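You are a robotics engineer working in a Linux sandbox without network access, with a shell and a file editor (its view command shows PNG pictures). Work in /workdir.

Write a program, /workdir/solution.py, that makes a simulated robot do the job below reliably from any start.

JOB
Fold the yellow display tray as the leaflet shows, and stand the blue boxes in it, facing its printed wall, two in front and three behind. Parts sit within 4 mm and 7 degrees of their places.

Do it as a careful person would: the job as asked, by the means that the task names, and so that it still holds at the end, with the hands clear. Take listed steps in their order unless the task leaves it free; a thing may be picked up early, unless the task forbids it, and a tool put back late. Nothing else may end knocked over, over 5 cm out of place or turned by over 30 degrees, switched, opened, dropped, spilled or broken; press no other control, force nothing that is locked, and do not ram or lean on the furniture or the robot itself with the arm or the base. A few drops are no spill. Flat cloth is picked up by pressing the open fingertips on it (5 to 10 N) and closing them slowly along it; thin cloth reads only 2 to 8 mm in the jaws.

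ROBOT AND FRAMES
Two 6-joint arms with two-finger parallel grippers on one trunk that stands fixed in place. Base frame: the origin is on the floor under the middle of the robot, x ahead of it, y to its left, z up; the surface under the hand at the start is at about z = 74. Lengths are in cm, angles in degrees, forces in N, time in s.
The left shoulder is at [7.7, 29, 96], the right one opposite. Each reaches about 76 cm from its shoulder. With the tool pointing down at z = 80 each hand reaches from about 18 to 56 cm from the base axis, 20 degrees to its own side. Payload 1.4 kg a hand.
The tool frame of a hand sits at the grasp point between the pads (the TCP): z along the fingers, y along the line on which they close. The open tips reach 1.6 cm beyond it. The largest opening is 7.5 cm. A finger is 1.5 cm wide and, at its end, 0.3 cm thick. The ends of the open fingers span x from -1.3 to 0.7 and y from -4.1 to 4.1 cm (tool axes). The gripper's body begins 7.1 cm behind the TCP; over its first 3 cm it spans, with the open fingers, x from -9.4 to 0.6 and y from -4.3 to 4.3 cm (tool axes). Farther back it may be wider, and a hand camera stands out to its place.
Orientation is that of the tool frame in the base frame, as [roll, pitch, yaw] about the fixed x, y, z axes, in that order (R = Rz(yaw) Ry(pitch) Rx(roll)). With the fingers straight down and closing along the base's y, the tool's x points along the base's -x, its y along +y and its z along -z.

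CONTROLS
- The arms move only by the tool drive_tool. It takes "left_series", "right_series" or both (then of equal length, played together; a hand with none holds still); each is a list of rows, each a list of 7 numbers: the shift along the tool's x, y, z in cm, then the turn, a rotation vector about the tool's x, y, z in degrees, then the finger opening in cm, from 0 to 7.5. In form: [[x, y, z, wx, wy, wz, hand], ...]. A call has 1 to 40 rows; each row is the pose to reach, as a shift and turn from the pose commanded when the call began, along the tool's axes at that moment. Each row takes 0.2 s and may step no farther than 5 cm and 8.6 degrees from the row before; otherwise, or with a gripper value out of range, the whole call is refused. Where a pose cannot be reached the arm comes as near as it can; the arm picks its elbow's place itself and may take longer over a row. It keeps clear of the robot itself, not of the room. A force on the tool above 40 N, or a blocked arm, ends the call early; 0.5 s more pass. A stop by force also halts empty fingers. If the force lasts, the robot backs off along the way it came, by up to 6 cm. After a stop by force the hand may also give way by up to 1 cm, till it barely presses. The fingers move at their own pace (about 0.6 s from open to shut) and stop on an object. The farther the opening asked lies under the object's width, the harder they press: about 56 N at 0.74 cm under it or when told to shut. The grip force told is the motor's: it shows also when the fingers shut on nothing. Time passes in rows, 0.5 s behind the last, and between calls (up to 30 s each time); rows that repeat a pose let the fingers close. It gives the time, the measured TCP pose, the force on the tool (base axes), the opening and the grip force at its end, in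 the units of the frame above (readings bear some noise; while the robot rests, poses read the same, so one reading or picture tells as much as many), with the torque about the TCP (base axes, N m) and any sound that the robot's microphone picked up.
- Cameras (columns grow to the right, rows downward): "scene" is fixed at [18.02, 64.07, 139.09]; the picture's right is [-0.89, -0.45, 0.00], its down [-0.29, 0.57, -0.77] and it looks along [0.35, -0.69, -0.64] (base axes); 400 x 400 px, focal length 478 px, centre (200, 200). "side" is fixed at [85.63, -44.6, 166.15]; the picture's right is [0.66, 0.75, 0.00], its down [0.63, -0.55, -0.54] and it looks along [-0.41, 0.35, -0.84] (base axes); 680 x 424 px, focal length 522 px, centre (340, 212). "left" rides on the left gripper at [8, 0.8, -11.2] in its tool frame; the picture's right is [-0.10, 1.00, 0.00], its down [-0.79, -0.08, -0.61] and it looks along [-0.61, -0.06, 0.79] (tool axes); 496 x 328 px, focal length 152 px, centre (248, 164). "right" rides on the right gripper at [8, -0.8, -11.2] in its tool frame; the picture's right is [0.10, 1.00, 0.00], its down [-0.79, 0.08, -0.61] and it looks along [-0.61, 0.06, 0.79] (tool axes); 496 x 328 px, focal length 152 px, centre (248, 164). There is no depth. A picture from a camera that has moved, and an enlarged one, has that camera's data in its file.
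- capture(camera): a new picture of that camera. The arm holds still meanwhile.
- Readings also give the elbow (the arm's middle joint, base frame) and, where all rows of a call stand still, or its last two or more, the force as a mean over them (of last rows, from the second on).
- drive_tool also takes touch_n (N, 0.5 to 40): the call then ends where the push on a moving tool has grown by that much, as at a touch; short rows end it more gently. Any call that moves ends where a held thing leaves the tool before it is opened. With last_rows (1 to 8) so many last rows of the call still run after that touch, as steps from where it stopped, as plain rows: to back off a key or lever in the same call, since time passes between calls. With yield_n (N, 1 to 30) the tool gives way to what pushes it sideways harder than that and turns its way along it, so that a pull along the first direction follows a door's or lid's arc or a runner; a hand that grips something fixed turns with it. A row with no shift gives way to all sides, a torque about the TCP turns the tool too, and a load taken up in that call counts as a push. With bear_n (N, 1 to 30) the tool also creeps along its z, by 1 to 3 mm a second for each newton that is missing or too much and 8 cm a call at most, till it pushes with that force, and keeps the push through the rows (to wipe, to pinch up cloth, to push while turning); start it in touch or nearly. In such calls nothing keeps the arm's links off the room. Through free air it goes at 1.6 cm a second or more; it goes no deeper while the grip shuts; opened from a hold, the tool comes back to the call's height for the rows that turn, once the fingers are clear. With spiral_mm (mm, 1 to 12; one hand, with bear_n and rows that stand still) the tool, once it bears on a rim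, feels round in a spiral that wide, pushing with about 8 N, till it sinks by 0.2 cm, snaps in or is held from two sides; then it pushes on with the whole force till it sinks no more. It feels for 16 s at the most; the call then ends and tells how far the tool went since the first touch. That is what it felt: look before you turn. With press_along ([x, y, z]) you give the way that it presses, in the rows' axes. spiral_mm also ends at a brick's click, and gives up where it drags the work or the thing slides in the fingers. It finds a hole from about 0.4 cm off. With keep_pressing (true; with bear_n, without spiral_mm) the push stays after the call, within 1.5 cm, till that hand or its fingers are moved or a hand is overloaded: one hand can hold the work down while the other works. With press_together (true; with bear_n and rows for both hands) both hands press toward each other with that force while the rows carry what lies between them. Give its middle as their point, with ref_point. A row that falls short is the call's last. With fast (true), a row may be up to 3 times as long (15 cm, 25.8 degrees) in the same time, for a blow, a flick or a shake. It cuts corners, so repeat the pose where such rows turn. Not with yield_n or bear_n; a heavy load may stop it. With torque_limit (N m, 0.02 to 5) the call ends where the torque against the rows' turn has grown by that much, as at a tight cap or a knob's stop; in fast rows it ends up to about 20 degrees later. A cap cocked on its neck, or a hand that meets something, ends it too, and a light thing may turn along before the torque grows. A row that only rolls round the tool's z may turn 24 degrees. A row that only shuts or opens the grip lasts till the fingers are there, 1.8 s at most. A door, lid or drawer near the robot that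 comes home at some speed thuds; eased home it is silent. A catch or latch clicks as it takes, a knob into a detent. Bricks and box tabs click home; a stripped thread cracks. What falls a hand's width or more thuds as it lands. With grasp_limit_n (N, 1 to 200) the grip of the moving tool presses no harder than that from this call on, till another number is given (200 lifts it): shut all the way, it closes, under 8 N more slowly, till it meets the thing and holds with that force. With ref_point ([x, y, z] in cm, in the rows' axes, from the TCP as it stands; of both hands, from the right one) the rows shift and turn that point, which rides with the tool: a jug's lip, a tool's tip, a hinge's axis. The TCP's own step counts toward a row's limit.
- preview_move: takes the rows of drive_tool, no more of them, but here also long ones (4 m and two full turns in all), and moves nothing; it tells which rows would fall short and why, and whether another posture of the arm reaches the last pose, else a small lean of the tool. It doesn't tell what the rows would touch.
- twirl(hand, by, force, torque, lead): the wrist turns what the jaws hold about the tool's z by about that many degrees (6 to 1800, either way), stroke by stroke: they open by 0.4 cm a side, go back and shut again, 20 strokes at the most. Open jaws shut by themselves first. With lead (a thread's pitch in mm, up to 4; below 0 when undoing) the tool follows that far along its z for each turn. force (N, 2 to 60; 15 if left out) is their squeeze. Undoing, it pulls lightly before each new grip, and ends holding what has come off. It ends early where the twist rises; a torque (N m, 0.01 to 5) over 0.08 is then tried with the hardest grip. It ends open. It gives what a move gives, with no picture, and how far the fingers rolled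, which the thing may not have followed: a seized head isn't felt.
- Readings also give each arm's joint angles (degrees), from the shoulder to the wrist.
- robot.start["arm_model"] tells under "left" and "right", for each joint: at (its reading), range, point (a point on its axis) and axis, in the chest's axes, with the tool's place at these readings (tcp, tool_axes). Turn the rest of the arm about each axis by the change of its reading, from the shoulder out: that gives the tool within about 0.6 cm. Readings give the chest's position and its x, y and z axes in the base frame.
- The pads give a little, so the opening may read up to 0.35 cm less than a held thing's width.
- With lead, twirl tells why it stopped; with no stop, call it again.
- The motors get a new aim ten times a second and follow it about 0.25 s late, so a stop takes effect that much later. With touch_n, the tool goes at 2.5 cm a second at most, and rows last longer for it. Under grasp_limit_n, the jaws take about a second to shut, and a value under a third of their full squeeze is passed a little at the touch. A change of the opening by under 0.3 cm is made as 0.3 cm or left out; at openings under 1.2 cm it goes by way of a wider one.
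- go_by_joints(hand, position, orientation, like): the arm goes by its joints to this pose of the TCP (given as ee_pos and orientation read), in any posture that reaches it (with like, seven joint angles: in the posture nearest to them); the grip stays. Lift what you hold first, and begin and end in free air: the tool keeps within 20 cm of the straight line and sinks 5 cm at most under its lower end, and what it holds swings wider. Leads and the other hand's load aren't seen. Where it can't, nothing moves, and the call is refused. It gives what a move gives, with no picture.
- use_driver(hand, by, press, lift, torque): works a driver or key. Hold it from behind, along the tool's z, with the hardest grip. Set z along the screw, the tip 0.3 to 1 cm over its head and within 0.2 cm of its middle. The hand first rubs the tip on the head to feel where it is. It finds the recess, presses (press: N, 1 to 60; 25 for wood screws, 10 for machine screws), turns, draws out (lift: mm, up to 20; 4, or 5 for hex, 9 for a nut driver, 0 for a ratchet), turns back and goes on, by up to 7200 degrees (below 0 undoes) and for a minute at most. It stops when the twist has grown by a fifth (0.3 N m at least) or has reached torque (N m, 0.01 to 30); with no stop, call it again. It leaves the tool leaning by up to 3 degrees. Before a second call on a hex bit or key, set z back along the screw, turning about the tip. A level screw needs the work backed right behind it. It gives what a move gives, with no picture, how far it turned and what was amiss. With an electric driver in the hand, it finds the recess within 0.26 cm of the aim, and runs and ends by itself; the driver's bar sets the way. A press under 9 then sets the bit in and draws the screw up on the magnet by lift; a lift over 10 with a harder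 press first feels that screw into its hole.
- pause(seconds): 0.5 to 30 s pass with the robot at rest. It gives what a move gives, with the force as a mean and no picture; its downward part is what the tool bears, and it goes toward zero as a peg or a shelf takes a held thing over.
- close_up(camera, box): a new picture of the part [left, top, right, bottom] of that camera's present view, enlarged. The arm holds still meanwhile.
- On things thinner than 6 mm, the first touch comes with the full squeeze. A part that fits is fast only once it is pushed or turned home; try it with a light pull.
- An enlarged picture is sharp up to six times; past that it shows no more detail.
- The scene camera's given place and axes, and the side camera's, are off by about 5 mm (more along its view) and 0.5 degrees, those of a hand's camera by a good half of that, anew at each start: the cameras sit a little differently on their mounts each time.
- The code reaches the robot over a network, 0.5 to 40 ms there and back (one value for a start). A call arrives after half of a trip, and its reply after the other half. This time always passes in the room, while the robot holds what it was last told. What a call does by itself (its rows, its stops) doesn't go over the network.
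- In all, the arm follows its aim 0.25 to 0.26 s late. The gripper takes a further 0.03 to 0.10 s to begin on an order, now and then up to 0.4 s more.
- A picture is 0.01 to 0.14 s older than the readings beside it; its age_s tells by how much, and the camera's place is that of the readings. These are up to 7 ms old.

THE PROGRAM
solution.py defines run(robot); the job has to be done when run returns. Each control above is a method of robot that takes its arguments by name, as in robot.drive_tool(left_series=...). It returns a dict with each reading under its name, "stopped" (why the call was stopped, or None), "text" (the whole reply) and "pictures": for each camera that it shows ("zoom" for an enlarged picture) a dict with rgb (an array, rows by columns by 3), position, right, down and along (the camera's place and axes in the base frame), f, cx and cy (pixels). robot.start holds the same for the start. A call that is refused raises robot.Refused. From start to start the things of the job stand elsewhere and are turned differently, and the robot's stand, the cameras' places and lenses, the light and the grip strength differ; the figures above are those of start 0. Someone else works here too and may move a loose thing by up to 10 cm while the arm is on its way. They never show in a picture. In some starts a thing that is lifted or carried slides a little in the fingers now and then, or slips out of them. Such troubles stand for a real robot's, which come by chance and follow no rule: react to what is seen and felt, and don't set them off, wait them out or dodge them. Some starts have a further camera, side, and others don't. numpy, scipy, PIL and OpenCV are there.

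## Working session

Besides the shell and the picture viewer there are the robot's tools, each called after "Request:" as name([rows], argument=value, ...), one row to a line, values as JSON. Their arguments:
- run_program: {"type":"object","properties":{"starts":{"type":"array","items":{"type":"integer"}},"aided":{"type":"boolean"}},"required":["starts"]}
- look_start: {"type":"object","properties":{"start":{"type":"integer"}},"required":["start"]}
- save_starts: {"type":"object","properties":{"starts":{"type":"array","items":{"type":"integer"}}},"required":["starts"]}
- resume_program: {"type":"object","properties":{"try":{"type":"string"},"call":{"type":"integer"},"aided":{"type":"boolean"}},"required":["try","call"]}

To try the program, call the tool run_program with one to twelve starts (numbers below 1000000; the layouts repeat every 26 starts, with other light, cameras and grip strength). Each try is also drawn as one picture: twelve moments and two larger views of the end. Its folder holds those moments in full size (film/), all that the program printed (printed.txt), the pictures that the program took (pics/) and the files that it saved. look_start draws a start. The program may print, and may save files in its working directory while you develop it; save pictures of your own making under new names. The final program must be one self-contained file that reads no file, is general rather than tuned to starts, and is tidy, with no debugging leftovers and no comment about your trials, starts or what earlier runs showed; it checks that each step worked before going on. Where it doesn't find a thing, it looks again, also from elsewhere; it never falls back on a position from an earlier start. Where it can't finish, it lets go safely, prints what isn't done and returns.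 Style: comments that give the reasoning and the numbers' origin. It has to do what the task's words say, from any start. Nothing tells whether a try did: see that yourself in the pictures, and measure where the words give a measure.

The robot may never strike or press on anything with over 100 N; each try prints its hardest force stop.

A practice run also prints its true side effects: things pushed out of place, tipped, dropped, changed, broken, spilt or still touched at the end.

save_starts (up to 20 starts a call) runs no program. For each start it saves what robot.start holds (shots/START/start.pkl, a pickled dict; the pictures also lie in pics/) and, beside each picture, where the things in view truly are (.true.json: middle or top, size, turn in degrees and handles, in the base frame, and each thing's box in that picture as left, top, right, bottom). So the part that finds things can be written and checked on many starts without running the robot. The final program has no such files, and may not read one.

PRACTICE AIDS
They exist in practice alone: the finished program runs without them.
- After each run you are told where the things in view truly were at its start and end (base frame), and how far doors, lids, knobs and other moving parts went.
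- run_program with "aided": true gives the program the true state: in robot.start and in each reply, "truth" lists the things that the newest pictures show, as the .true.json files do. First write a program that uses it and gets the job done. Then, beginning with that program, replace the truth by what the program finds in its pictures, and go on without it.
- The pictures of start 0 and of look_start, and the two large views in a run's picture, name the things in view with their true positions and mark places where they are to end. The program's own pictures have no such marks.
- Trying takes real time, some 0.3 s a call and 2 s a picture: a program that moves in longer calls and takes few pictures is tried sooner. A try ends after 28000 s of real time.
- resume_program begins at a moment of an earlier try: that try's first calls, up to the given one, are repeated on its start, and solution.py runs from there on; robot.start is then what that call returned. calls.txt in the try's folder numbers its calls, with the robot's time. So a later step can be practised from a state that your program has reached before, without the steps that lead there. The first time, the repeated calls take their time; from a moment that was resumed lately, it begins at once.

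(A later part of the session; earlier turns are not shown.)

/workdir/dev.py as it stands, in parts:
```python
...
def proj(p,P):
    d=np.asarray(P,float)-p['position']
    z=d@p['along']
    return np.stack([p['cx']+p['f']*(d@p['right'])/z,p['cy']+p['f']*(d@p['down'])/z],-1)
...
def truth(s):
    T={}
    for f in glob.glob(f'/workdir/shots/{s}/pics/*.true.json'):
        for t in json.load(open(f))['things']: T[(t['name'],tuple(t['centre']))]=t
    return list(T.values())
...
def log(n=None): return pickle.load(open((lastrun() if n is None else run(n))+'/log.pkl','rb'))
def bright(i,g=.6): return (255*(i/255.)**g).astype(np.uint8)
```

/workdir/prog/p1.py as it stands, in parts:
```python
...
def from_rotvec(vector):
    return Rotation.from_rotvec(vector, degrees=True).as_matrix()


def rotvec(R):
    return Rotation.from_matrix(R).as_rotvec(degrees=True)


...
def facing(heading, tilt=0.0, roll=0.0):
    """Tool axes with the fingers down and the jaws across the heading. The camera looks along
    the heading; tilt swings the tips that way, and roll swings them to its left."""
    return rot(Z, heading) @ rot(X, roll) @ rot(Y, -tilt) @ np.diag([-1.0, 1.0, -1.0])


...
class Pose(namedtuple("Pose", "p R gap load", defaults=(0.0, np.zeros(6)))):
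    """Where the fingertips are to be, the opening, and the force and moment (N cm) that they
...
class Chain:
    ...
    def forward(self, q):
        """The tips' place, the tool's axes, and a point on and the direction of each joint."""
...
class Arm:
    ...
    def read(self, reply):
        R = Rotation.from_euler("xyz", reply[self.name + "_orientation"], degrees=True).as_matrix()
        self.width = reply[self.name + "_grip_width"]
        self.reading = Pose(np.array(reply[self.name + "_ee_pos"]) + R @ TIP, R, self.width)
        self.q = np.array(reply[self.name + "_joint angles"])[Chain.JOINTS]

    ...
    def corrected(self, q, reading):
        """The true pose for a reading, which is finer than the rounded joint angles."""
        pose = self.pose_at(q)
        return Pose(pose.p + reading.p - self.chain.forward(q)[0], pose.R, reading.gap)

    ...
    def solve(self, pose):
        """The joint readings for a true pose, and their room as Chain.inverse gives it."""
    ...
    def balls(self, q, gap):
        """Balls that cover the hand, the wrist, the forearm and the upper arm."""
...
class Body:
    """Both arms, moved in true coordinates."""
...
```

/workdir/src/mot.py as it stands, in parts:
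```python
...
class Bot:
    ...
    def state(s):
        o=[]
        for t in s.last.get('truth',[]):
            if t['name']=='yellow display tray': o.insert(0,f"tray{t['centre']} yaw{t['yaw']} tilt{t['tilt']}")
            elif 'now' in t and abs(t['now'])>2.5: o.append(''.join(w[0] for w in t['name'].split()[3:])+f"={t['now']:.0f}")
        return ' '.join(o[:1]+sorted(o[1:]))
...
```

View /workdir/pics/m.png

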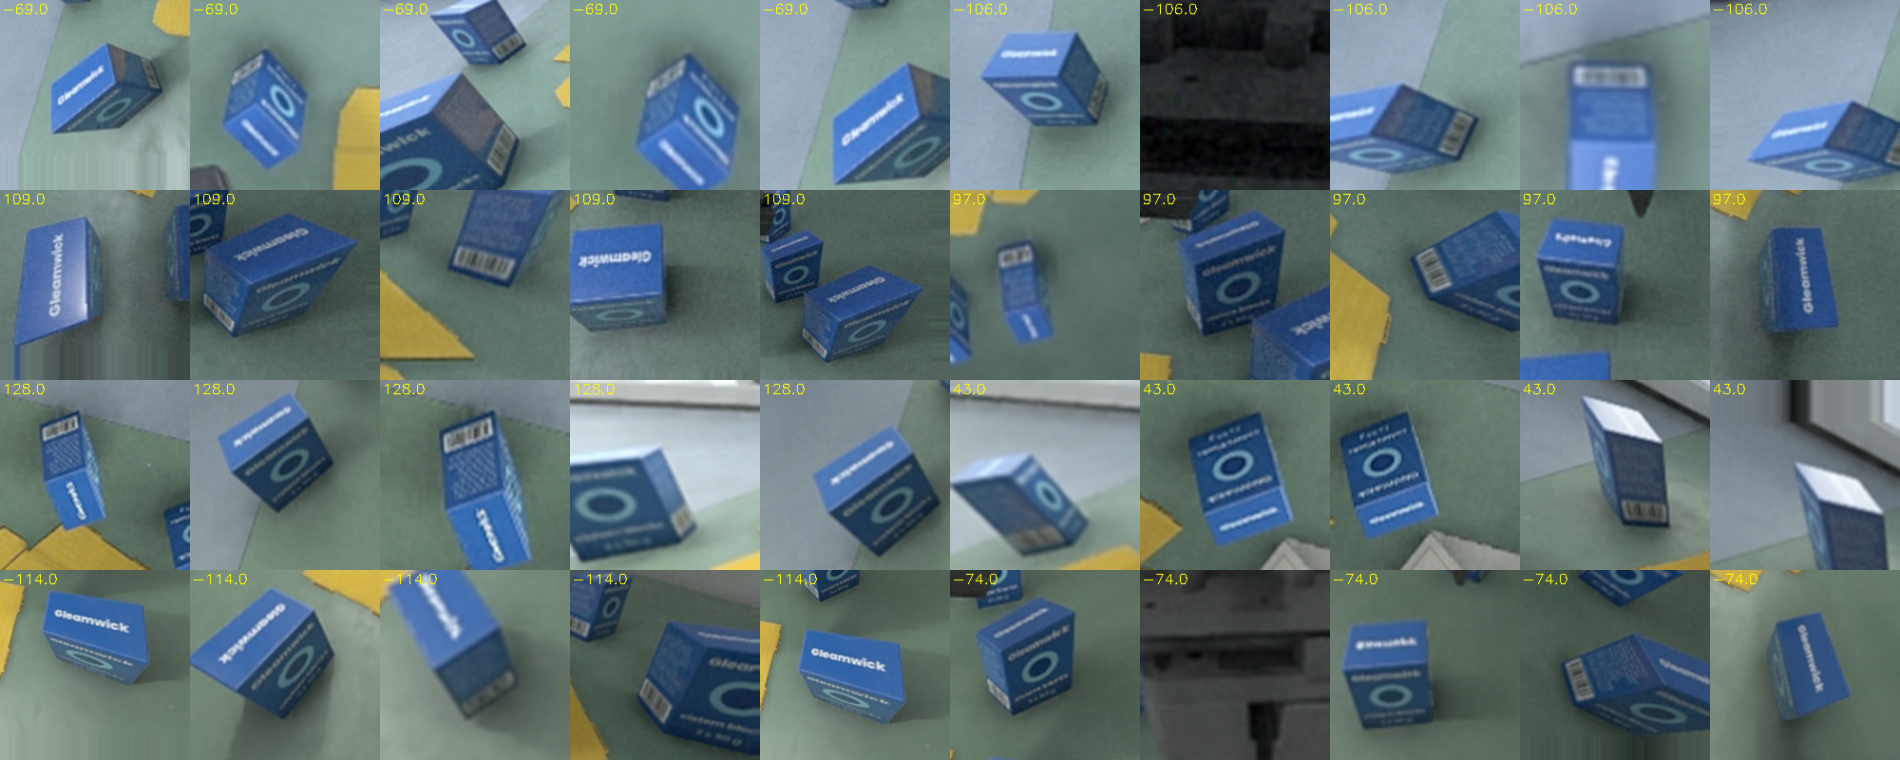

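```bash
cd /workdir; python3 -c "
from dev import *
for s in range(26):
    T=truth(s); print(s,[t['yaw'] for t in T if t['name']=='yellow display tray'],[int(t['yaw']) for t in sorted([t for t in T if 'box' in t['name']],key=lambda t:(t['centre'][1]<0,t['centre'][0]))],end=' | ')
"; ls pics | head -40; python3 -c "
from dev import *
st,L=pickle.load(open('runs/062_start4/log.pkl','rb'))
import glob
print(glob.glob('runs/00[1-6]*/pics/*zoom*.png')[:20])
"
```

```text
0 [-59.0] [-28, -102, -128, -74, 79] | 1 [-101.0] [41, -17, -124, -101, 83] | 2 [-108.0] [-69, -106, 109, 97, -60] | 3 [-95.0] [-70, -99, -93, -92, -69] | 4 [-74.0] [-78, -71, -75, -117, -88] | 5 [-78.0] [-86, -118, 73, -114, -122] | 6 [-105.0] [-111, -13, -56, -70, -135] | 7 [-114.0] [128, 43, -114, -74, 67] | 8 [-88.0] [-55, -90, -92, 138, -126] | 9 [-80.0] [-93, -123, 39, -93, -74] | 10 [-117.0] [-110, -28, -55, -163, -62] | 11 [-91.0] [-107, -81, -69, -106, -111] | 12 [-94.0] [41, 24, -111, -93, -91] | 13 [-112.0] [-54, -52, -97, 85, -95] | 14 [-65.0] [37, -117, -50, 86, -95] | 15 [-106.0] [-121, -168, 171, 164, -107] | 16 [-76.0] [-64, -110, -60, -92, 109] | 17 [-67.0] [-86, -88, -91, -101, -93] | 18 [-69.0] [-116, -132, -71, -94, -75] | 19 [-72.0] [-53, 5, 124, -84, -46] | 20 [-88.0] [173, -79, -65, 143, -117] | 21 [-111.0] [-99, -86, -50, -92, -87] | 22 [-76.0] [128, -128, -100, -106, -100] | 23 [-77.0] [-108, 126, 94, -97, 174] | 24 [-81.0] [-75, -105, -64, -170, -85] | 25 [-74.0] [-59, -102, -108, 116, -56] | c.png
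m.png
m2.png
['runs/003_start5/pics/011_zoom.png', 'runs/003_start5/pics/004_zoom.png', 'runs/003_start5/pics/008_zoom.png', 'runs/003_start5/pics/005_zoom.png', 'runs/003_start5/pics/012_zoom.png', 'runs/003_start5/pics/007_zoom.png', 'runs/003_start5/pics/009_zoom.png', 'runs/003_start5/pics/001_zoom.png', 'runs/003_start5/pics/006_zoom.png', 'runs/003_start5/pics/010_zoom.png', 'runs/003_start5/pics/003_zoom.png', 'runs/003_start5/pics/002_zoom.png', 'runs/006_start9/pics/004_zoom.png', 'runs/006_start9/pics/005_zoom.png', 'runs/006_start9/pics/001_zoom.png', 'runs/006_start9/pics/006_zoom.png', 'runs/006_start9/pics/003_zoom.png', 'runs/006_start9/pics/002_zoom.png', 'runs/004_start8/pics/004_zoom.png', 'runs/004_start8/pics/005_zoom.png']
```

```bash
cd /workdir/prog; cat > p2.py <<'E'
# ---------------------------------------------------------------- seeing

HIDDEN, PLAIN, GREEN, YELLOW, BLUE = range(5)  # what a pixel shows; the table is green

CELL = 0.5  # the table is mapped in cells this wide, as far as the arms reach
MAP = np.stack(np.meshgrid(np.arange(14, 82, CELL), np.arange(-62, 56, CELL), [TABLE_Z],
                           indexing="ij"), -1)[:, :, 0]


def cells(points):
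    """The (column, row) of points in the table's map."""
    return (np.asarray(points)[..., 1::-1] - MAP[0, 0, 1::-1]) / CELL


def fill(shape, outlines):
    """A mask of the convex hulls of several sets of (column, row) points."""
    mask = np.zeros(shape[:2], np.uint8)
    for outline in outlines:
        hull = cv2.convexHull(np.round(np.clip(outline, -4000, 4000) * 16).astype(np.int32))
        cv2.fillConvexPoly(mask, hull, 1, shift=4)
    return mask


class View:
    """A picture with its camera's true place, and each pixel sorted by its colour."""

    def __init__(self, picture, body, arm=None):
        self.rgb = picture["rgb"].astype(np.float32)
        self.f, self.centre = picture["f"], np.array([picture["cx"], picture["cy"]]) - 0.5
        self.origin = np.array(picture["position"], float)
        axes = np.stack([picture["right"], picture["down"], picture["along"]], 1)
        self.axes = Rotation.from_matrix(axes).as_matrix()
        self.arm = arm
        if arm:
            self.q, self.reading = arm.q, arm.reading
            self.mount = (arm.reading.R.T @ (self.origin - arm.reading.p),
                          arm.reading.R.T @ self.axes)
            self.place_camera()
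        self.kind = self.sort_pixels(np.vstack([a.balls(a.q, a.width) for a in body.arms.values()]))

    def place_camera(self):
        hand, errors = self.arm.corrected(self.q, self.reading), self.arm.errors
        self.origin = hand.p + hand.R @ (self.mount[0] + errors[12:15])
        self.axes = hand.R @ from_rotvec(errors[15:18]) @ self.mount[1]

    def sort_pixels(self, robot_balls):
        """Colours are told by log(red / green) and log(blue / green), which shade leaves alone.
        In white light the table has (-0.2, -0.11); that gives each camera's colour cast."""
        height, width = self.rgb.shape[:2]
        grid = np.stack(np.meshgrid(np.arange(1.5, width, 4), np.arange(1.5, height, 4)), -1)
        rays = np.dstack([(grid - self.centre) / self.f, np.ones(grid.shape[:2])]) @ self.axes.T
        rays /= np.linalg.norm(rays, axis=2, keepdims=True)
        to_ball = robot_balls[:, :3] - self.origin
        tangent = (to_ball ** 2).sum(1) - (robot_balls[:, 3] + 0.15) ** 2
        apart = tangent > 16  # all but the balls round this very camera
        robot = (rays @ to_ball[apart].T > np.sqrt(tangent[apart])).any(2)
        ground = self.origin + rays * (TABLE_Z - self.origin[2]) / np.minimum(rays[..., 2:], -1e-6)
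        on_table = (np.abs(ground[..., :2] - [42, -8]) < [24, 36]).all(2) & ~robot
        robot, on_table = (cv2.resize(m.astype(np.float32), (width, height)) > 0.2
                           for m in (robot, on_table))

        smooth = cv2.GaussianBlur(self.rgb, (0, 0), 0.8) + 6
        red, blue = (np.log(smooth[..., i] / smooth[..., 1]) for i in (0, 2))
        table = on_table & (red < -0.08) & (np.abs(blue + 0.12) < 0.15)
        if table.sum() > 2000:
            red -= np.median(red[table]) + 0.2
            blue -= np.median(blue[table]) + 0.11
        kind = np.full((height, width), PLAIN, np.uint8)
        kind[(red + blue < -0.17) & (red < -0.06) & (np.abs(blue + 0.15) < 0.17)] = GREEN
        kind[(blue < -0.45) & (red > -0.05)] = YELLOW
        kind[(blue > 0.15) & (blue - red > 0.52)] = BLUE
        kind[robot | (smooth.max(2) < 30)] = HIDDEN
        return kind

    def depth(self, points):
        return (points - self.origin) @ self.axes[:, 2]

    def pixels(self, points):
        seen = (points - self.origin) @ self.axes
        return self.centre + self.f * seen[..., :2] / np.maximum(seen[..., 2:], 0.01)

    def kind_at(self, pixels):
        u, v = np.moveaxis(np.round(pixels).astype(int), -1, 0)
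        inside = (u >= 0) & (v >= 0) & (u < self.kind.shape[1]) & (v < self.kind.shape[0])
        return np.where(inside, self.kind[v * inside, u * inside], HIDDEN)

    def shadow(self, points):
        """Where the lines of sight through the points meet the table."""
        sight = points - self.origin
        return self.origin + sight * (TABLE_Z - self.origin[2]) / np.minimum(sight[..., 2:], -0.5)

    def silhouette(self, parts):
        return fill(self.kind.shape, [self.pixels(p) for p in parts if self.depth(p).min() > 1])

    def outline(self, parts):
        """Points every 4 pixels along the outline of some convex parts: each as a mix of two
        corners (first, second, share), with its pixel and its outward normal."""
        found, first = [np.zeros((0, 7))], 0
        for part in parts:
            corner = self.pixels(part)
            hull = cv2.convexHull(corner.astype(np.float32), returnPoints=False)[:, 0]
            for a, b in zip(hull, np.roll(hull, -1)) if self.depth(part).min() > 1 else ():
                run = corner[b] - corner[a]
                length = np.linalg.norm(run) + 1e-9
                normal = np.array([run[1], -run[0]]) / length
                normal *= np.sign(normal @ (corner[a] - corner.mean(0)))
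                share = np.arange(2.5, length - 2, max(4, length / 200))[:, None] / length
                one = np.ones_like(share)
                found.append(np.hstack([one * [first + a, first + b], share,
                                        corner[a] + share * run, one * normal]))
            first += len(part)
        found = np.vstack(found)
        for side in (-3, 3):
            found = found[self.kind_at(found[:, 3:5] + side * found[:, 5:]) != HIDDEN]
        u, v = np.round(found[:, 3:5] + 3 * found[:, 5:]).astype(int).T
        found = found[self.silhouette(parts)[v, u] == 0]
        return (found[:, 0].astype(int), found[:, 1].astype(int), found[:, 2:3],
                found[:, 3:5], found[:, 5:])

    def edge_offsets(self, pixels, normals, colour, reach):
        """How far along each normal the colour ends, within reach pixels (else nan)."""
        steps = np.arange(-np.ceil(reach.max()) - 4, np.ceil(reach.max()) + 5)
        line = (pixels[:, None] + steps[:, None] * normals[:, None]).astype(np.float32)
        kind = self.kind_at(line)
        rgb = cv2.remap(self.rgb, line[..., 0], line[..., 1], cv2.INTER_LINEAR)
        inside, outside = kind == colour, (kind != colour) & (kind != HIDDEN)
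        if colour == YELLOW:
            outside &= kind != BLUE  # a box may stand before the tray
        ends = (inside[:, 2:-6] & inside[:, 3:-5] & ~inside[:, 4:-4] & outside[:, 6:-2]
                & outside[:, 7:-1] & (np.abs(steps[4:-4]) <= reach[:, None]))
        nearest = np.where(ends, np.abs(steps[4:-4]), np.inf).argmin(1)
        rgb = rgb[np.arange(len(rgb))[:, None], nearest[:, None] + np.arange(9)]
        # Sum up the background's share of the pixels across the edge. It is measured square to
        # the thing's own colour, so that a dark cut edge counts with the thing.
        own, behind = rgb[:, :2].mean(1) + 1e-3, rgb[:, 7:].mean(1)
        probe = behind - own * ((own * behind).sum(1) / (own * own).sum(1))[:, None]
        share = (rgb[:, 2:7] * probe[:, None]).sum((1, 2)) / ((behind * probe).sum(1) + 1e-3)
        return np.where(ends.any(1), steps[nearest + 6] + 0.5 - np.clip(share, 0, 5), np.nan)


Fit = namedtuple("Fit", "x covariance matched share")


def fit(shape, guess, spread, views, colour, reach=1.5, above=0.0):
    """Move shape(x), a list of convex parts, onto the edges of a colour in the views.

    x starts at guess and is held there as firmly as spread says. Edges are sought within reach
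    cm at first, then ever closer, and only those higher than above. The result tells how many
    outline points met an edge, and which share of the visible ones that is."""
    x = np.array(guess, float)
    prior = 1 / np.asarray(spread, float) ** 2
    for radius in reach * np.array([1, 1, 0.7, 0.45, 0.25, 0, 0]):
        parts = shape(x)
        corners = np.vstack(parts)
        slopes = np.stack([np.vstack(shape(x + d)) - corners for d in 0.01 * np.eye(len(x))], -1)
        rows, tried = [np.zeros((0, len(x) + 2))], 0
        for view in views:
            a, b, t, pixels, normals = view.outline(parts)
            points = (1 - t) * corners[a] + t * corners[b]
            use = points[:, 2] > TABLE_Z + above - 1e3 * (above == 0)
            if not use.any():
                continue
            depth = view.depth(points)
            span = np.maximum(radius * view.f / depth, 2.5)
            miss = view.edge_offsets(pixels, normals, colour, span)
            pull = np.c_[view.f * normals, -(normals * (pixels - view.centre)).sum(1)]
            moves = 100 * ((1 - t[..., None]) * slopes[a] + t[..., None] * slopes[b])
            J = np.einsum("ni,nik->nk", pull @ view.axes.T / depth[:, None], moves)
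            rows.append(np.c_[J, miss, span][use & ~np.isnan(miss)])
            tried += use.sum()
        rows = np.vstack(rows)
        J, miss, span = rows[:, :-2], rows[:, -2], rows[:, -1]
        step = np.zeros(len(x))
        for tolerance in (1, 0.5, 0.3, 0.3):  # stray edges lose their weight
            weight = 1 / (1 + ((miss - J @ step) / (tolerance * span)) ** 2) * 2.5 / span
            information = J.T @ (weight[:, None] * J) + np.diag(prior)
            step = np.linalg.solve(information, J.T @ (weight * miss) + prior * (guess - x))
        x = x + step
    matched = int((np.abs(miss - J @ step) < 1.5).sum())
    return Fit(x, np.linalg.inv(information), matched, matched / max(tried, 1))


# ---------------------------------------------------------------- the tray

def plate(outline):
    return np.array([(x, y, z) for x, y in outline for z in (0, CARD)], float)


def strip(x0, y0, x1, y1):
    return plate([(x0, -y0), (x0, y0), (x1, y1), (x1, -y1)])


def bend(points, axis, crease, angle):
    """Fold points up about a crease that lies across the given axis."""
    out, up = points[:, axis] - crease, points[:, 2] - CARD / 2
    points = points.copy()
    points[:, axis] = crease + out * cos(angle) - up * sin(angle)
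    points[:, 2] = CARD / 2 + out * sin(angle) + up * cos(angle)
    return points


class Tray:
    """Where the tray lies and how far each crease is folded: x, y, yaw and twelve angles."""

    WALLS = {-1: 3, 1: 4}                                       # places in that state, by sy,
    EARS = {(1, -1): 5, (1, 1): 6, (-1, -1): 7, (-1, 1): 8}     # by (sx, sy)
    ENDS = {1: [9, 10, 11], -1: [12, 13, 14]}                   # and by sx

    BASE = strip(-END_X[0], WALL_Y, END_X[0], WALL_Y)
    LONG_WALL = plate([(x, y) for x in (-EAR_X, EAR_X) for y in (WALL_Y, WALL_Y + WALL)])
    EAR = plate([(EAR_X, 7.25), (17.1, 7.25), (17.55, 7.75), (17.55, 10.45), (15, 11.8),
                 (EAR_X, 12.05)])
    END = [strip(END_X[0], 7.1, END_X[1], 7.1), strip(END_X[1], 6.7, END_X[2], 6.7),
           strip(END_X[2], 6.65, END_TIP, 6.25)]

    def __init__(self, state):
        self.state = np.r_[state, np.zeros(15 - len(state))]

    @property
    def yaw(self):
        return self.state[2]

    @property
    def R(self):
        return rot(Z, self.yaw)

    def point(self, local):
        return np.asarray(local, float) @ self.R.T + [*self.state[:2], TABLE_Z]

    def local(self, point):
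        return (point - [*self.state[:2], TABLE_Z]) @ self.R

    def end_parts(self, sx):
        """The outer wall, its top and the inner wall, in the tray's frame as if at its right."""
        parts = list(self.END)
        for i in (2, 1, 0):
            parts[i:] = [bend(p, 0, END_X[i], self.state[self.ENDS[sx][i]]) for p in parts[i:]]
        return parts

    def parts(self):
        parts = [self.BASE]
        for sy in SIDES:
            panels = [self.LONG_WALL] + [
                bend(self.EAR, 0, EAR_X, self.state[self.EARS[sx, sy]]) * [sx, 1, 1] for sx in SIDES]
            parts += [bend(p, 1, WALL_Y, self.state[self.WALLS[sy]]) * [1, sy, 1] for p in panels]
        parts += [p * [sx, 1, 1] for sx in SIDES for p in self.end_parts(sx)]
        R, middle = self.R, [*self.state[:2], TABLE_Z]
        return [p @ R.T + middle for p in parts]

    def search(self, views, turns):
        """Slide and turn the tray as it is folded to where it covers most yellow and least else."""
        worth = np.array([0, -1, -1, 1, 0], np.float32)  # by the pixel's kind
        half = 70  # cells from the tray's middle to beyond its farthest shadow
        maps = [np.pad(worth[view.kind_at(view.pixels(MAP))], half) for view in views]
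        best = (-np.inf,)
        for yaw in self.yaw + turns:
            parts = Tray(np.r_[self.state[:2], yaw, self.state[3:]]).parts()
            score = 0
            for view, seen in zip(views, maps):
                stamp = fill((2 * half + 1,) * 2,
                             [cells(view.shadow(p)) - cells(self.state[:2]) + half for p in parts])
                score = score + cv2.matchTemplate(seen, stamp.astype(np.float32), cv2.TM_CCORR)
            at = np.unravel_index(score.argmax(), score.shape)
            best = max(best, (score[at], *MAP[at][:2], yaw))
        self.state[:3] = best[1:]


def blank_in_camera(view, tray):
    """The flat blank's place and axes in a view's camera frame, and a weight for their errors;
    None if the view does not show it well."""
    tray = Tray(tray.state[:3])
    tray.search([view], np.arange(-15, 16, 3))
    middle, flat = tray.point((0, 0, 0)), tray.parts()
    found = fit(lambda x: [(p - middle) @ from_rotvec(x[3:]).T + middle + x[:3] for p in flat],
                np.zeros(6), [3, 3, 3, 6, 6, 6], [view], YELLOW, reach=3.5)
    if found.matched < 50 or found.share < 0.6:
        return None
    # Beyond the picture's own noise, the arm's model is good to about 0.5 mm and 0.1 degrees.
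    covariance = found.covariance + np.diag([0.05] * 3 + [0.1] * 3) ** 2
    return (view.axes.T @ (middle + found.x[:3] - view.origin),
            view.axes.T @ from_rotvec(found.x[3:]) @ tray.R,
            np.linalg.inv(np.linalg.cholesky(covariance)))


def calibrate(body, views, tray):
    """Find the errors of both arms that make all views agree on one blank lying on the table.
    Returns whether they do."""
    arms = list(body.arms.values())
    sights = [(view, blank_in_camera(view, tray)) for view in views]
    sights = [(view, *sight) for view, sight in sights if sight]
    if min(sum(sight[0].arm is arm for sight in sights) for arm in arms) < 6:
        return False
    # The errors' likely sizes, from the robot's description.
    likely = np.tile([4] * 6 + [1.5] * 3 + [1, 1, 0.3] + [0.3] * 3 + [0.3] * 3, 2)

    def misses(x):
        for arm, errors in zip(arms, x[3:].reshape(2, -1)):
            arm.errors = errors.copy()
        out, blank = [], Tray(x[:3])
        for view, p, R, weight in sights:
            view.place_camera()
            out.append(weight @ np.r_[view.origin + view.axes @ p - blank.point((0, 0, 0)),
                                      rotvec(view.axes @ R @ blank.R.T)])
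        return np.concatenate(out + [x[3:] / likely])

    start = np.concatenate([tray.state[:3]] + [arm.errors for arm in arms])
    x = least_squares(misses, least_squares(misses, start).x, loss="soft_l1", f_scale=2).x
    left = np.abs(misses(x)[:6 * len(sights)]).reshape(-1, 6).max(1)
    for view in views:
        view.place_camera()
    tray.state[:3] = x[:3]
    return (left > 5).sum() <= 1


E
cd ..; cat > t.py <<'E'
import pickle,time,sys
from dev import grid,truth,bright
for f in sorted(__import__('glob').glob('/workdir/prog/p[0-9].py')): exec(compile(open(f).read(),f,'exec'))
np.set_printoptions(precision=2,suppress=True,linewidth=190)
class Fake: pass
def load(s,run=62):
    st,L=pickle.load(open(f'/workdir/runs/{run:03d}_start{s}/log.pkl','rb')); r=Fake(); r.start=st; B=Body(r); V=[]
    for cam,rep,arms in L:
        for a in B.arms.values(): a.q,a.reading=arms[a.name][0],Pose(*arms[a.name][1]); a.width=a.reading.gap
        V.append(View(rep['pictures'][cam],B,{'left':B.arms[-1],'right':B.arms[1]}.get(cam)))
    return B,V
PAL=np.array([[0,0,0],[200,200,200],[40,140,60],[240,200,0],[0,60,255]],np.uint8)
def draw(v,parts,im=None,S=1,col=(255,0,0)):
    if im is None: im=cv2.resize(bright(v.rgb,.8),None,fx=S,fy=S,interpolation=cv2.INTER_CUBIC)
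    for p in parts:
        if v.depth(p).min()>1: cv2.polylines(im,[cv2.convexHull(np.round(((v.pixels(p)+.5)*S-.5)*16).astype(np.int32))],True,col,1,cv2.LINE_AA,4)
    return im
E
cat > t1.py <<'E'
from t import *
ims=[]
for s in (0,1,2,4,7,9):
    t0=time.time(); B,V=load(s); t1=time.time()
    T=Tray([48,0,-90]); T.search([v for v in V if not v.arm][:1],np.arange(-90,90,3)); c=T.state[:3].copy()
    H=[v for v in V if v.arm]; ok=calibrate(B,H,T)
    tr=[t for t in truth(s) if t['name']=='yellow display tray'][0]
    print(s,ok,c,T.state[:3],tr['centre'],tr['yaw'],round(t1-t0,1),round(time.time()-t1,1))
    for a in B.arms.values(): print('  ',a.errors)
    F=[fit(lambda x:Tray(x).parts(),T.state[:3],[2,2,5],[v],YELLOW) for v in H]
    print('   rms',np.sqrt(np.mean([(f.x-T.state[:3])**2 for f in F],0)),'share',np.array([f.share for f in F]))
    pickle.dump(([a.errors for a in B.arms.values()],T.state),open(f'runs/062_start{s}/cal.pkl','wb'))
    ims+=[PAL[V[0].kind][36:364],draw(H[0],T.parts()),PAL[H[0].kind],PAL[H[10].kind]]
grid(ims,4,w=400)
E
python3 t1.py
```

```text
0 True [ 51.  -5. -60.] [ 49.62  -2.85 -57.66] [50.9, -3.4, 74.1] -59.0 0.3 2.2
   [ 1.48 -0.31  0.86 -0.41  0.78  1.83 -0.43 -0.43 -0.03 -0.1  -0.81  0.01 -0.07  0.02  0.06 -0.14 -0.18  0.01]
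   [-1.21  0.26  1.19  3.2  -2.9   2.33  0.43  0.43  0.24  0.12 -1.24 -0.01  0.18  0.25 -0.37  0.17  0.13 -0.06]
   rms [0.11 0.06 0.18] share [0.93 0.99 0.93 0.97 0.99 0.95 0.96 0.98 1.   1.   0.95 0.91 0.89 0.97 0.92 0.96 0.88 0.94]
1 True [  47.5    3.5 -102. ] [  46.02    3.8  -101.38] [47.0, 3.7, 74.1] -101.0 0.3 3.1
   [ 0.34 -0.11  0.55  1.6  -0.32 -0.54  0.21 -0.19 -0.12 -0.76 -0.67  0.01  0.43 -0.01 -0.35 -0.23 -0.14 -0.01]
   [-0.51 -0.01  0.89  0.34 -2.19 -2.78 -0.21  0.19 -0.06  0.48 -0.85  0.   -0.13 -0.37 -0.13  0.46 -0.21  0.09]
   rms [0.11 0.06 0.18] share [0.95 0.95 0.93 0.9  0.98 0.98 0.96 0.92 0.96 0.86 0.86 0.89 0.98 0.99 0.98 0.95 0.84 0.97]
2 True [  47.    6. -108.] [  45.61    6.14 -108.98] [47.4, 6.4, 74.1] -108.0 0.3 2.5
   [-0.25  0.36  0.39  2.88 -0.14 -2.56 -0.17  0.2   0.09 -0.25 -1.12 -0.01  0.07  0.12 -0.1  -0.18 -0.25 -0.04]
   [ 1.39 -0.3   0.88  2.86  1.77 -4.13  0.17 -0.2  -0.31  0.12 -0.42 -0.01 -0.23 -0.18  0.44 -0.    0.    0.05]
   rms [0.13 0.05 0.2 ] share [0.95 0.9  0.95 0.88 0.94 0.96 0.97 0.91 0.95 0.95 0.98 0.91 0.98 0.99 0.98 0.94 0.96 0.97]
4 True [ 50.5   4.  -72. ] [ 49.44   5.42 -73.51] [50.0, 5.4, 74.1] -74.0 0.3 2.7
   [ 0.86 -1.13  0.43 -0.3   2.7  -1.52 -0.51  0.27 -0.61 -0.36 -0.16 -0.01  0.63  0.21 -0.4  -0.13 -0.22 -0.06]
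   [ 0.15  0.15  0.96  0.66 -0.22 -5.53  0.51 -0.27  0.31  0.23 -0.46 -0.   -0.01  0.02 -0.36 -0.03 -0.15  0.02]
   rms [0.12 0.05 0.23] share [0.9  0.97 0.99 0.94 0.98 0.97 0.98 0.97 0.98 0.85 0.93 0.91 0.93 0.95 0.95 0.98 0.89 0.94]
7 True [  46.   10. -114.] [  46.79    9.59 -113.79] [46.9, 9.2, 74.1] -114.0 0.3 2.6
   [ 0.23 -0.04  0.15 -0.68 -0.91  1.48 -0.01 -0.36  0.01 -0.32 -0.38  0.01  0.24  0.04 -0.36 -0.26 -0.24 -0.01]
   [ 0.2   0.74  0.86 -1.78  0.72  2.73  0.01  0.36  0.75  0.23 -1.38 -0.01  0.54  0.18 -0.44  0.26  0.1  -0.05]
   rms [0.1  0.05 0.2 ] share [0.84 0.83 0.97 0.9  0.92 0.95 0.91 0.91 0.95 1.   0.95 0.96 0.99 0.99 0.96 0.94 0.97 0.95]
9 True [ 50.5   5.  -81. ] [ 49.71   5.2  -79.5 ] [49.8, 5.2, 74.1] -80.0 0.3 2.7
   [ 0.87 -0.52  1.   -3.01  1.16 -0.64 -0.29 -0.04  0.23 -0.27 -0.86 -0.    0.01  0.38  0.22 -0.37 -0.15 -0.07]
   [-0.36  0.04  0.09  0.68 -0.63  1.2   0.29  0.04 -0.18  0.42 -0.48 -0.01  0.08 -0.36  0.08  0.27 -0.    0.06]
   rms [0.12 0.06 0.2 ] share [0.97 1.   0.93 0.95 0.99 0.95 0.97 0.95 1.   0.89 0.88 0.93 0.99 0.96 0.95 0.97 0.91 0.98]
```

View /workdir/pics/m.png

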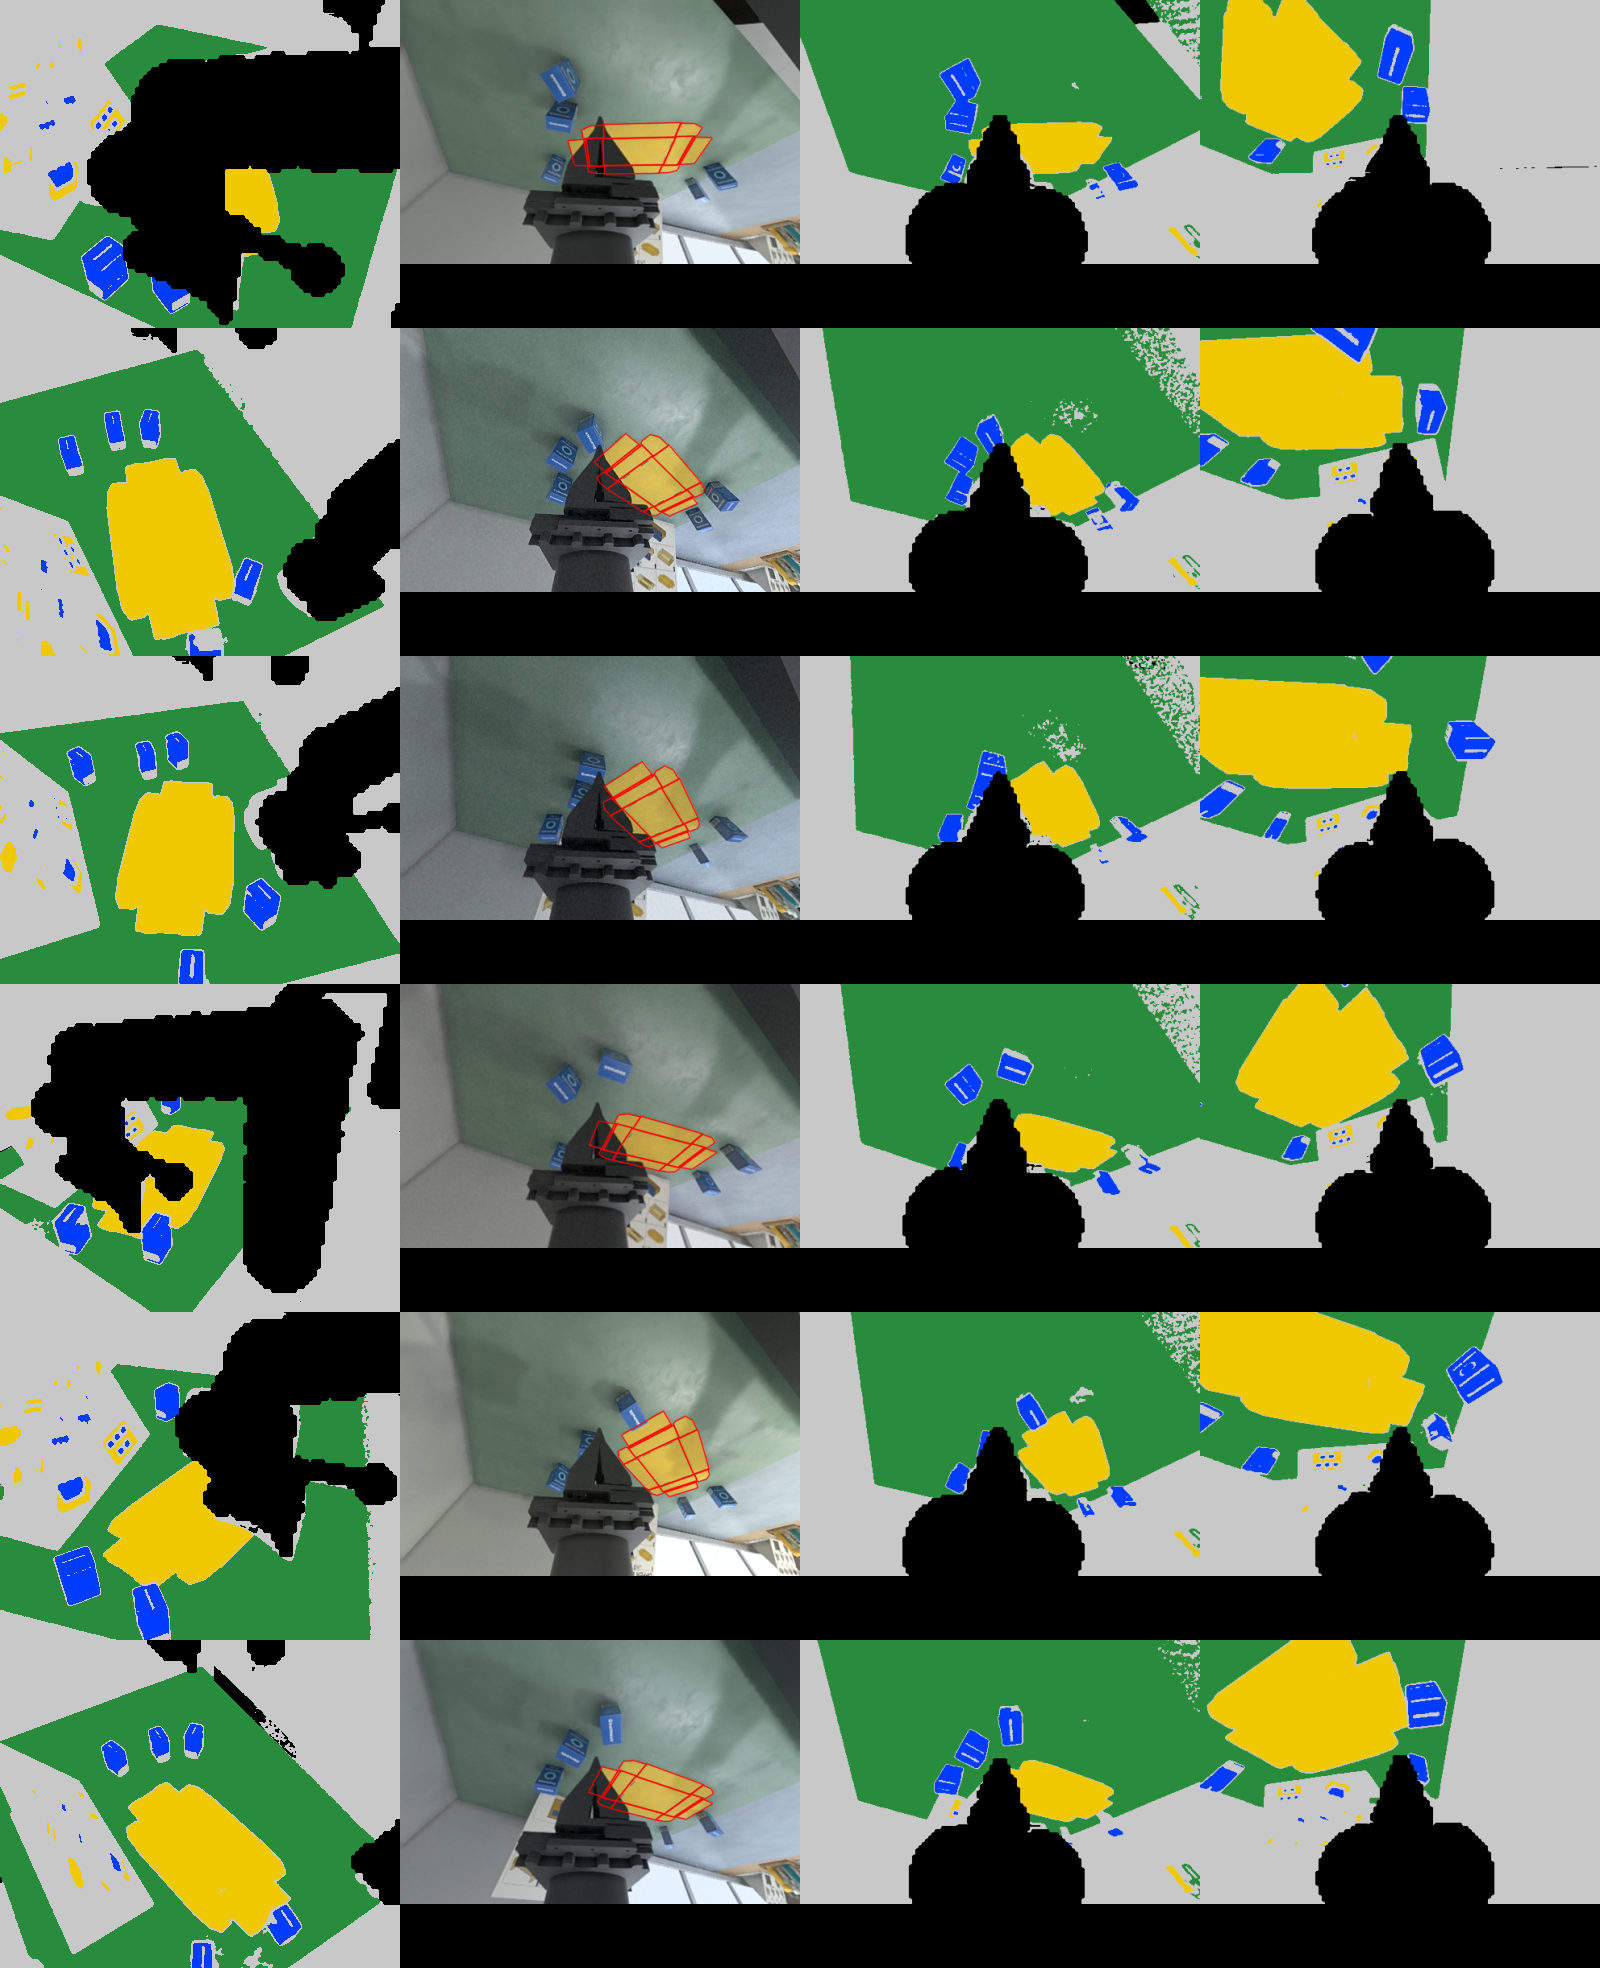

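```bash
cd /workdir; cat > t2.py <<'E'
from t import *
import t as M
D={}
for s in (0,1,2,4,7,9):
    B,V=load(s); E,st=pickle.load(open(f'runs/062_start{s}/cal.pkl','rb'))
    for a,e in zip(B.arms.values(),E): a.errors=e
    H=[v for v in V if v.arm]
    for v in H: v.place_camera()
    T=Tray(st); S=[(v,blank_in_camera(v,T)) for v in H]; D[s]=(B,T,[(v,*x) for v,x in S if x])
    R=np.array([np.r_[v.origin+v.axes@p-T.point((0,0,0)),rotvec(v.axes@R@T.R.T)] for v,p,R,w in D[s][2]])
    D[s]+=(R,)
    for a in B.arms.values():
        vs=[v for v in H if v.arm is a]; im=np.median([v.rgb.max(2) for v in vs],0); v=vs[0]; h=a.corrected(v.q,v.reading)
        u=v.pixels(h.p+h.R@[.6,0,0]); x0,y0=int(u[0]),int(u[1]); c=im[y0-10:y0+12,x0-12:x0+13]; f=np.clip((np.median(c[:4])-c)/(np.median(c[:4])-c[-3:].min()),0,1); f[f<.25]=0
        w=f.sum(1); k=np.argmax(w>2.2); ty=y0-10+k-(w[k]-2.2)/(w[k]-w[k-1]); tx=x0-12+(f[k:k+4].sum(0)@np.arange(25))/f[k:k+4].sum()
        print(s,a.name[0],'seen',np.array([tx,ty]),'pred-seen',u-[tx,ty],end=' | ')
    print()
A=np.array([d[3] for d in D.values() if len(d[3])==18]); print(np.c_[A.mean(0),A.std(0)])
E
python3 t2.py
```

```text
0 r seen [247.56 144.61] pred-seen [ 0.44 -3.5 ] | 0 l seen [245.23 144.73] pred-seen [-1.24 -2.13] | 
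1 r seen [246.63 145.27] pred-seen [ 1.77 -0.11] | 1 l seen [252.29 142.45] pred-seen [-0.58 -3.76] | 
2 r seen [246.32 143.7 ] pred-seen [-0.16 -0.66] | 2 l seen [249.34 145.28] pred-seen [-0.05 -2.52] | 
4 r seen [243.73 147.22] pred-seen [ 0.26 -1.5 ] | 4 l seen [246.64 142.09] pred-seen [ 0.13 -1.28] | 
7 r seen [235.12 131.69] pred-seen [10.51  9.38] | 7 l seen [246.   147.89] pred-seen [-0.29 -1.62] | 
9 r seen [242.68 144.71] pred-seen [0.69 0.27] | 9 l seen [251.92 145.62] pred-seen [ 0.46 -2.54] | 
[[-0.14  0.2  -0.32  0.14  0.35  0.23  0.06  0.11  0.07  0.21  0.19  0.2 ]
 [ 0.2   0.05  0.05  0.05  0.01 -0.17  0.09  0.15  0.12  0.24  0.26  0.05]
 [-0.    0.03 -0.1  -0.51  0.04  0.17  0.04  0.02  0.15  0.33  0.47  0.16]
 [ 0.1   0.05 -0.2  -0.25 -0.65  0.05  0.12  0.04  0.28  0.17  0.84  0.15]
 [ 0.04 -0.12  0.04  0.12  0.34 -0.19  0.02  0.02  0.02  0.09  0.08  0.03]
 [-0.07  0.03 -0.04  0.14 -0.12  0.13  0.02  0.03  0.02  0.04  0.12  0.07]
 [ 0.04  0.02  0.06 -0.08  0.26 -0.32  0.03  0.06  0.06  0.17  0.24  0.14]
 [ 0.01 -0.07  0.14  0.14  0.25 -0.17  0.03  0.02  0.02  0.05  0.1   0.1 ]
 [-0.2   0.02  0.02 -0.25  0.2   0.12  0.1   0.03  0.15  0.26  0.2   0.09]
 [-0.21 -0.02 -0.07  0.15  0.47 -0.2   0.06  0.04  0.02  0.12  0.24  0.06]
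 [ 0.18  0.01  0.02 -0.06 -0.14  0.26  0.07  0.02  0.04  0.06  0.13  0.08]
 [ 0.02 -0.05 -0.04  0.44  0.02 -0.11  0.02  0.01  0.02  0.12  0.16  0.06]
 [ 0.02 -0.04  0.01 -0.09 -0.01 -0.09  0.07  0.21  0.08  0.1   0.48  0.06]
 [ 0.03  0.07  0.01 -0.09  0.3   0.19  0.01  0.02  0.03  0.1   0.19  0.11]
 [-0.08 -0.07 -0.02 -0.07  0.02 -0.2   0.02  0.02  0.02  0.08  0.1   0.03]
 [ 0.04  0.06  0.03 -0.1   0.03  0.13  0.02  0.02  0.02  0.11  0.18  0.17]
 [-0.    0.06  0.06 -0.23  0.11  0.06  0.02  0.01  0.02  0.05  0.09  0.09]
 [-0.12 -0.06  0.01  0.27  0.13 -0.09  0.07  0.05  0.06  0.15  0.22  0.06]]
```

```bash
cd /workdir; cat > t3.py <<'E'
from t import *
D={}
for s in (0,1,2,4,7,9):
    B,V=load(s); E,st=pickle.load(open(f'runs/062_start{s}/cal.pkl','rb'))
    for a,e in zip(B.arms.values(),E): a.errors=e
    H=[v for v in V if v.arm]
    for a in B.arms.values():
        q=a.solve(Pose(np.array([29.,-36*a.sx,92]),facing(0)))[0]
        for v in H:
            if v.arm is a:
                v.sense=np.clip((v.q-q)/1,-1,1); q=v.q
                p,R,c,ax=a.chain.forward(v.q+a.errors[:6]); ms=[(1,1.4,(c[1]+c[2])/2),(2,1.,(c[2]+c[3])/2),(3,.45,(c[3]+c[4])/2),(4,.4,c[5]),(5,.7,p+R@[-3.5,0,-13])]
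                v.tau=np.array([sum(m*np.cross(x-c[j],-Z)@ax[j]*.0981 for k,m,x in ms if k>=j) for j in range(6)])
    for v in H: v.place_camera()
    T=Tray(st); S=[(v,blank_in_camera(v,T)) for v in H]; D[s]=(B,T,[(v,*x) for v,x in S if x])
print(np.array([v.tau for v in H[:9]]).T)
likely = np.tile([4] * 6 + [1.5] * 3 + [1, 1, 0.3] + [0.3] * 3 + [0.3] * 3, 2)
def misses(x,g,B,sights):
    for arm, errors in zip(B.arms.values(), x[3:].reshape(2, -1)): arm.errors = errors.copy()
    out, blank = [], Tray(x[:3])
    for view, p, R, weight in sights:
        e=view.arm.errors.copy(); view.arm.errors[:6]+=g[:6]*view.sense+g[6:12]*view.tau+g[12:18]*np.tanh(view.tau/.1)+g[18:24]*(view.q-[0,45,90,45,90,0])/100
        view.place_camera(); view.arm.errors=e
        out.append(weight @ np.r_[view.origin + view.axes @ p - blank.point((0, 0, 0)), rotvec(view.axes @ R @ blank.R.T)])
    return np.concatenate(out + [x[3:] / likely])
LIN=[]
for B,T,S in D.values():
    x=np.concatenate([T.state[:3]]+[a.errors for a in B.arms.values()]); z=np.r_[x,np.zeros(24)]
    f=lambda z:misses(z[:39],z[39:],B,S); r=f(z); J=np.stack([(f(z+d)-r)/.01 for d in .01*np.eye(63)],1); LIN.append((r,J,x))
for name,idx in (('none',[]),('sense',range(6)),('flex',range(7,12)),('sense+flex',[*range(6),*range(7,12)]),('flex+gsign',[0,*range(7,12),15,16,17]),('scale',range(18,24)),('all',range(24))):
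    idx=39+np.array(list(idx),int); A=[];b=[]
    for r,J,x in LIN:
        P=np.eye(len(r))-J[:,:39]@np.linalg.pinv(J[:,:39]); A.append(P@J[:,idx]); b.append(P@r)
    A=np.vstack(A); b=np.concatenate(b); g=-np.linalg.solve(A.T@A+np.eye(len(idx)),A.T@b)
    print(name,round(((b+A@g)**2).sum()),len(b),g)
    X_=np.array([x-np.linalg.pinv(J[:,:39])@(r+J[:,idx]@g) for r,J,x in LIN]); E=X_[:,3:].reshape(-1,18); print('   mean',E.mean(0),'\n   std ',E.std(0))
E
python3 t3.py
```

```text
[[ 0.    0.    0.    0.    0.    0.    0.    0.    0.  ]
 [ 7.45  9.29  9.64  8.04  9.25  7.41  9.49  8.34  9.39]
 [ 5.06  5.48  5.3   5.25  5.39  5.22  5.29  4.99  4.95]
 [ 0.08  0.46  0.39  0.81  0.32  0.68  0.43  0.43  0.09]
 [-0.02 -0.01 -0.07 -0.13 -0.02 -0.14 -0.01  0.23 -0.13]
 [ 0.    0.    0.01  0.04  0.   -0.   -0.01 -0.03  0.02]]
none 792 858 []
   mean [ 0.25 -0.06  0.66  0.54 -0.01 -0.7   0.    0.   -0.01 -0.06 -0.76 -0.    0.14  0.02 -0.17 -0.02 -0.11 -0.  ] 
   std  [0.8  0.41 0.34 1.88 1.51 2.59 0.41 0.29 0.31 0.34 0.36 0.01 0.26 0.22 0.27 0.25 0.13 0.06]
sense 305 858 [-0.2  -0.02 -0.02 -0.08 -0.13 -0.01]
   mean [ 0.09  0.64 -0.2   0.82 -0.08 -0.86  0.   -0.    0.07 -0.04 -0.86 -0.    0.08  0.03 -0.17 -0.02 -0.19 -0.01] 
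   std  [0.87 0.36 0.33 1.86 1.53 2.59 0.28 0.3  0.3  0.27 0.34 0.01 0.26 0.24 0.28 0.18 0.13 0.06]
flex 426 858 [ 0.11 -0.15  1.1   0.69  3.22]
   mean [ 0.24 -1.26  0.99  0.83  0.09 -0.76  0.    0.    0.06 -0.02 -0.84 -0.    0.14  0.04  0.14 -0.   -0.03 -0.01] 
   std  [0.75 0.39 0.38 1.94 1.53 2.58 0.26 0.27 0.31 0.2  0.36 0.01 0.25 0.24 0.29 0.18 0.11 0.06]
sense+flex 225 858 [-0.16 -0.07 -0.02 -0.05 -0.08 -0.02  0.08  0.11  0.34  0.57  0.24]
   mean [ 0.12 -0.29 -0.42  0.55 -0.02 -0.85  0.    0.    0.27 -0.03 -0.9  -0.    0.07  0.03 -0.   -0.02 -0.09 -0.01] 
   std  [0.89 0.37 0.35 1.87 1.54 2.58 0.23 0.28 0.3  0.22 0.33 0.01 0.25 0.26 0.29 0.15 0.11 0.06]
flex+gsign 233 858 [-0.16  0.04 -0.13  0.55 -0.47 -0.    0.13  0.33  0.03]
   mean [ 0.05 -0.    0.77  0.56  0.1  -0.95  0.    0.    0.26 -0.03 -0.93 -0.    0.09  0.03  0.01 -0.02 -0.12 -0.01] 
   std  [0.76 0.41 0.32 1.87 1.55 2.59 0.28 0.28 0.31 0.19 0.36 0.01 0.25 0.25 0.29 0.18 0.11 0.06]
scale 430 858 [-0.63  0.05 -1.21 -2.22 -0.37 -0.2 ]
   mean [ 0.46 -0.07 -0.45  1.71  0.04 -0.67  0.    0.   -0.29 -0.02 -0.8  -0.    0.12  0.03  0.03 -0.01 -0.04 -0.01] 
   std  [0.7  0.34 0.38 1.9  1.54 2.58 0.29 0.32 0.32 0.26 0.36 0.01 0.25 0.24 0.28 0.18 0.12 0.06]
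all 215 858 [-0.15 -0.08 -0.03 -0.04 -0.05 -0.03 -0.    0.04  0.03  0.34  0.02  0.01 -0.    0.1   0.09  0.09  0.14  0.19 -0.02  0.25 -0.11  0.13  0.    0.05]
   mean [ 0.08  0.13  0.12  0.23  0.   -0.89  0.    0.    0.38 -0.04 -0.89 -0.    0.08  0.03 -0.01 -0.02 -0.11 -0.01] 
   std  [0.8  0.4  0.33 1.85 1.54 2.59 0.27 0.27 0.31 0.22 0.35 0.01 0.25 0.26 0.29 0.16 0.11 0.06]
```

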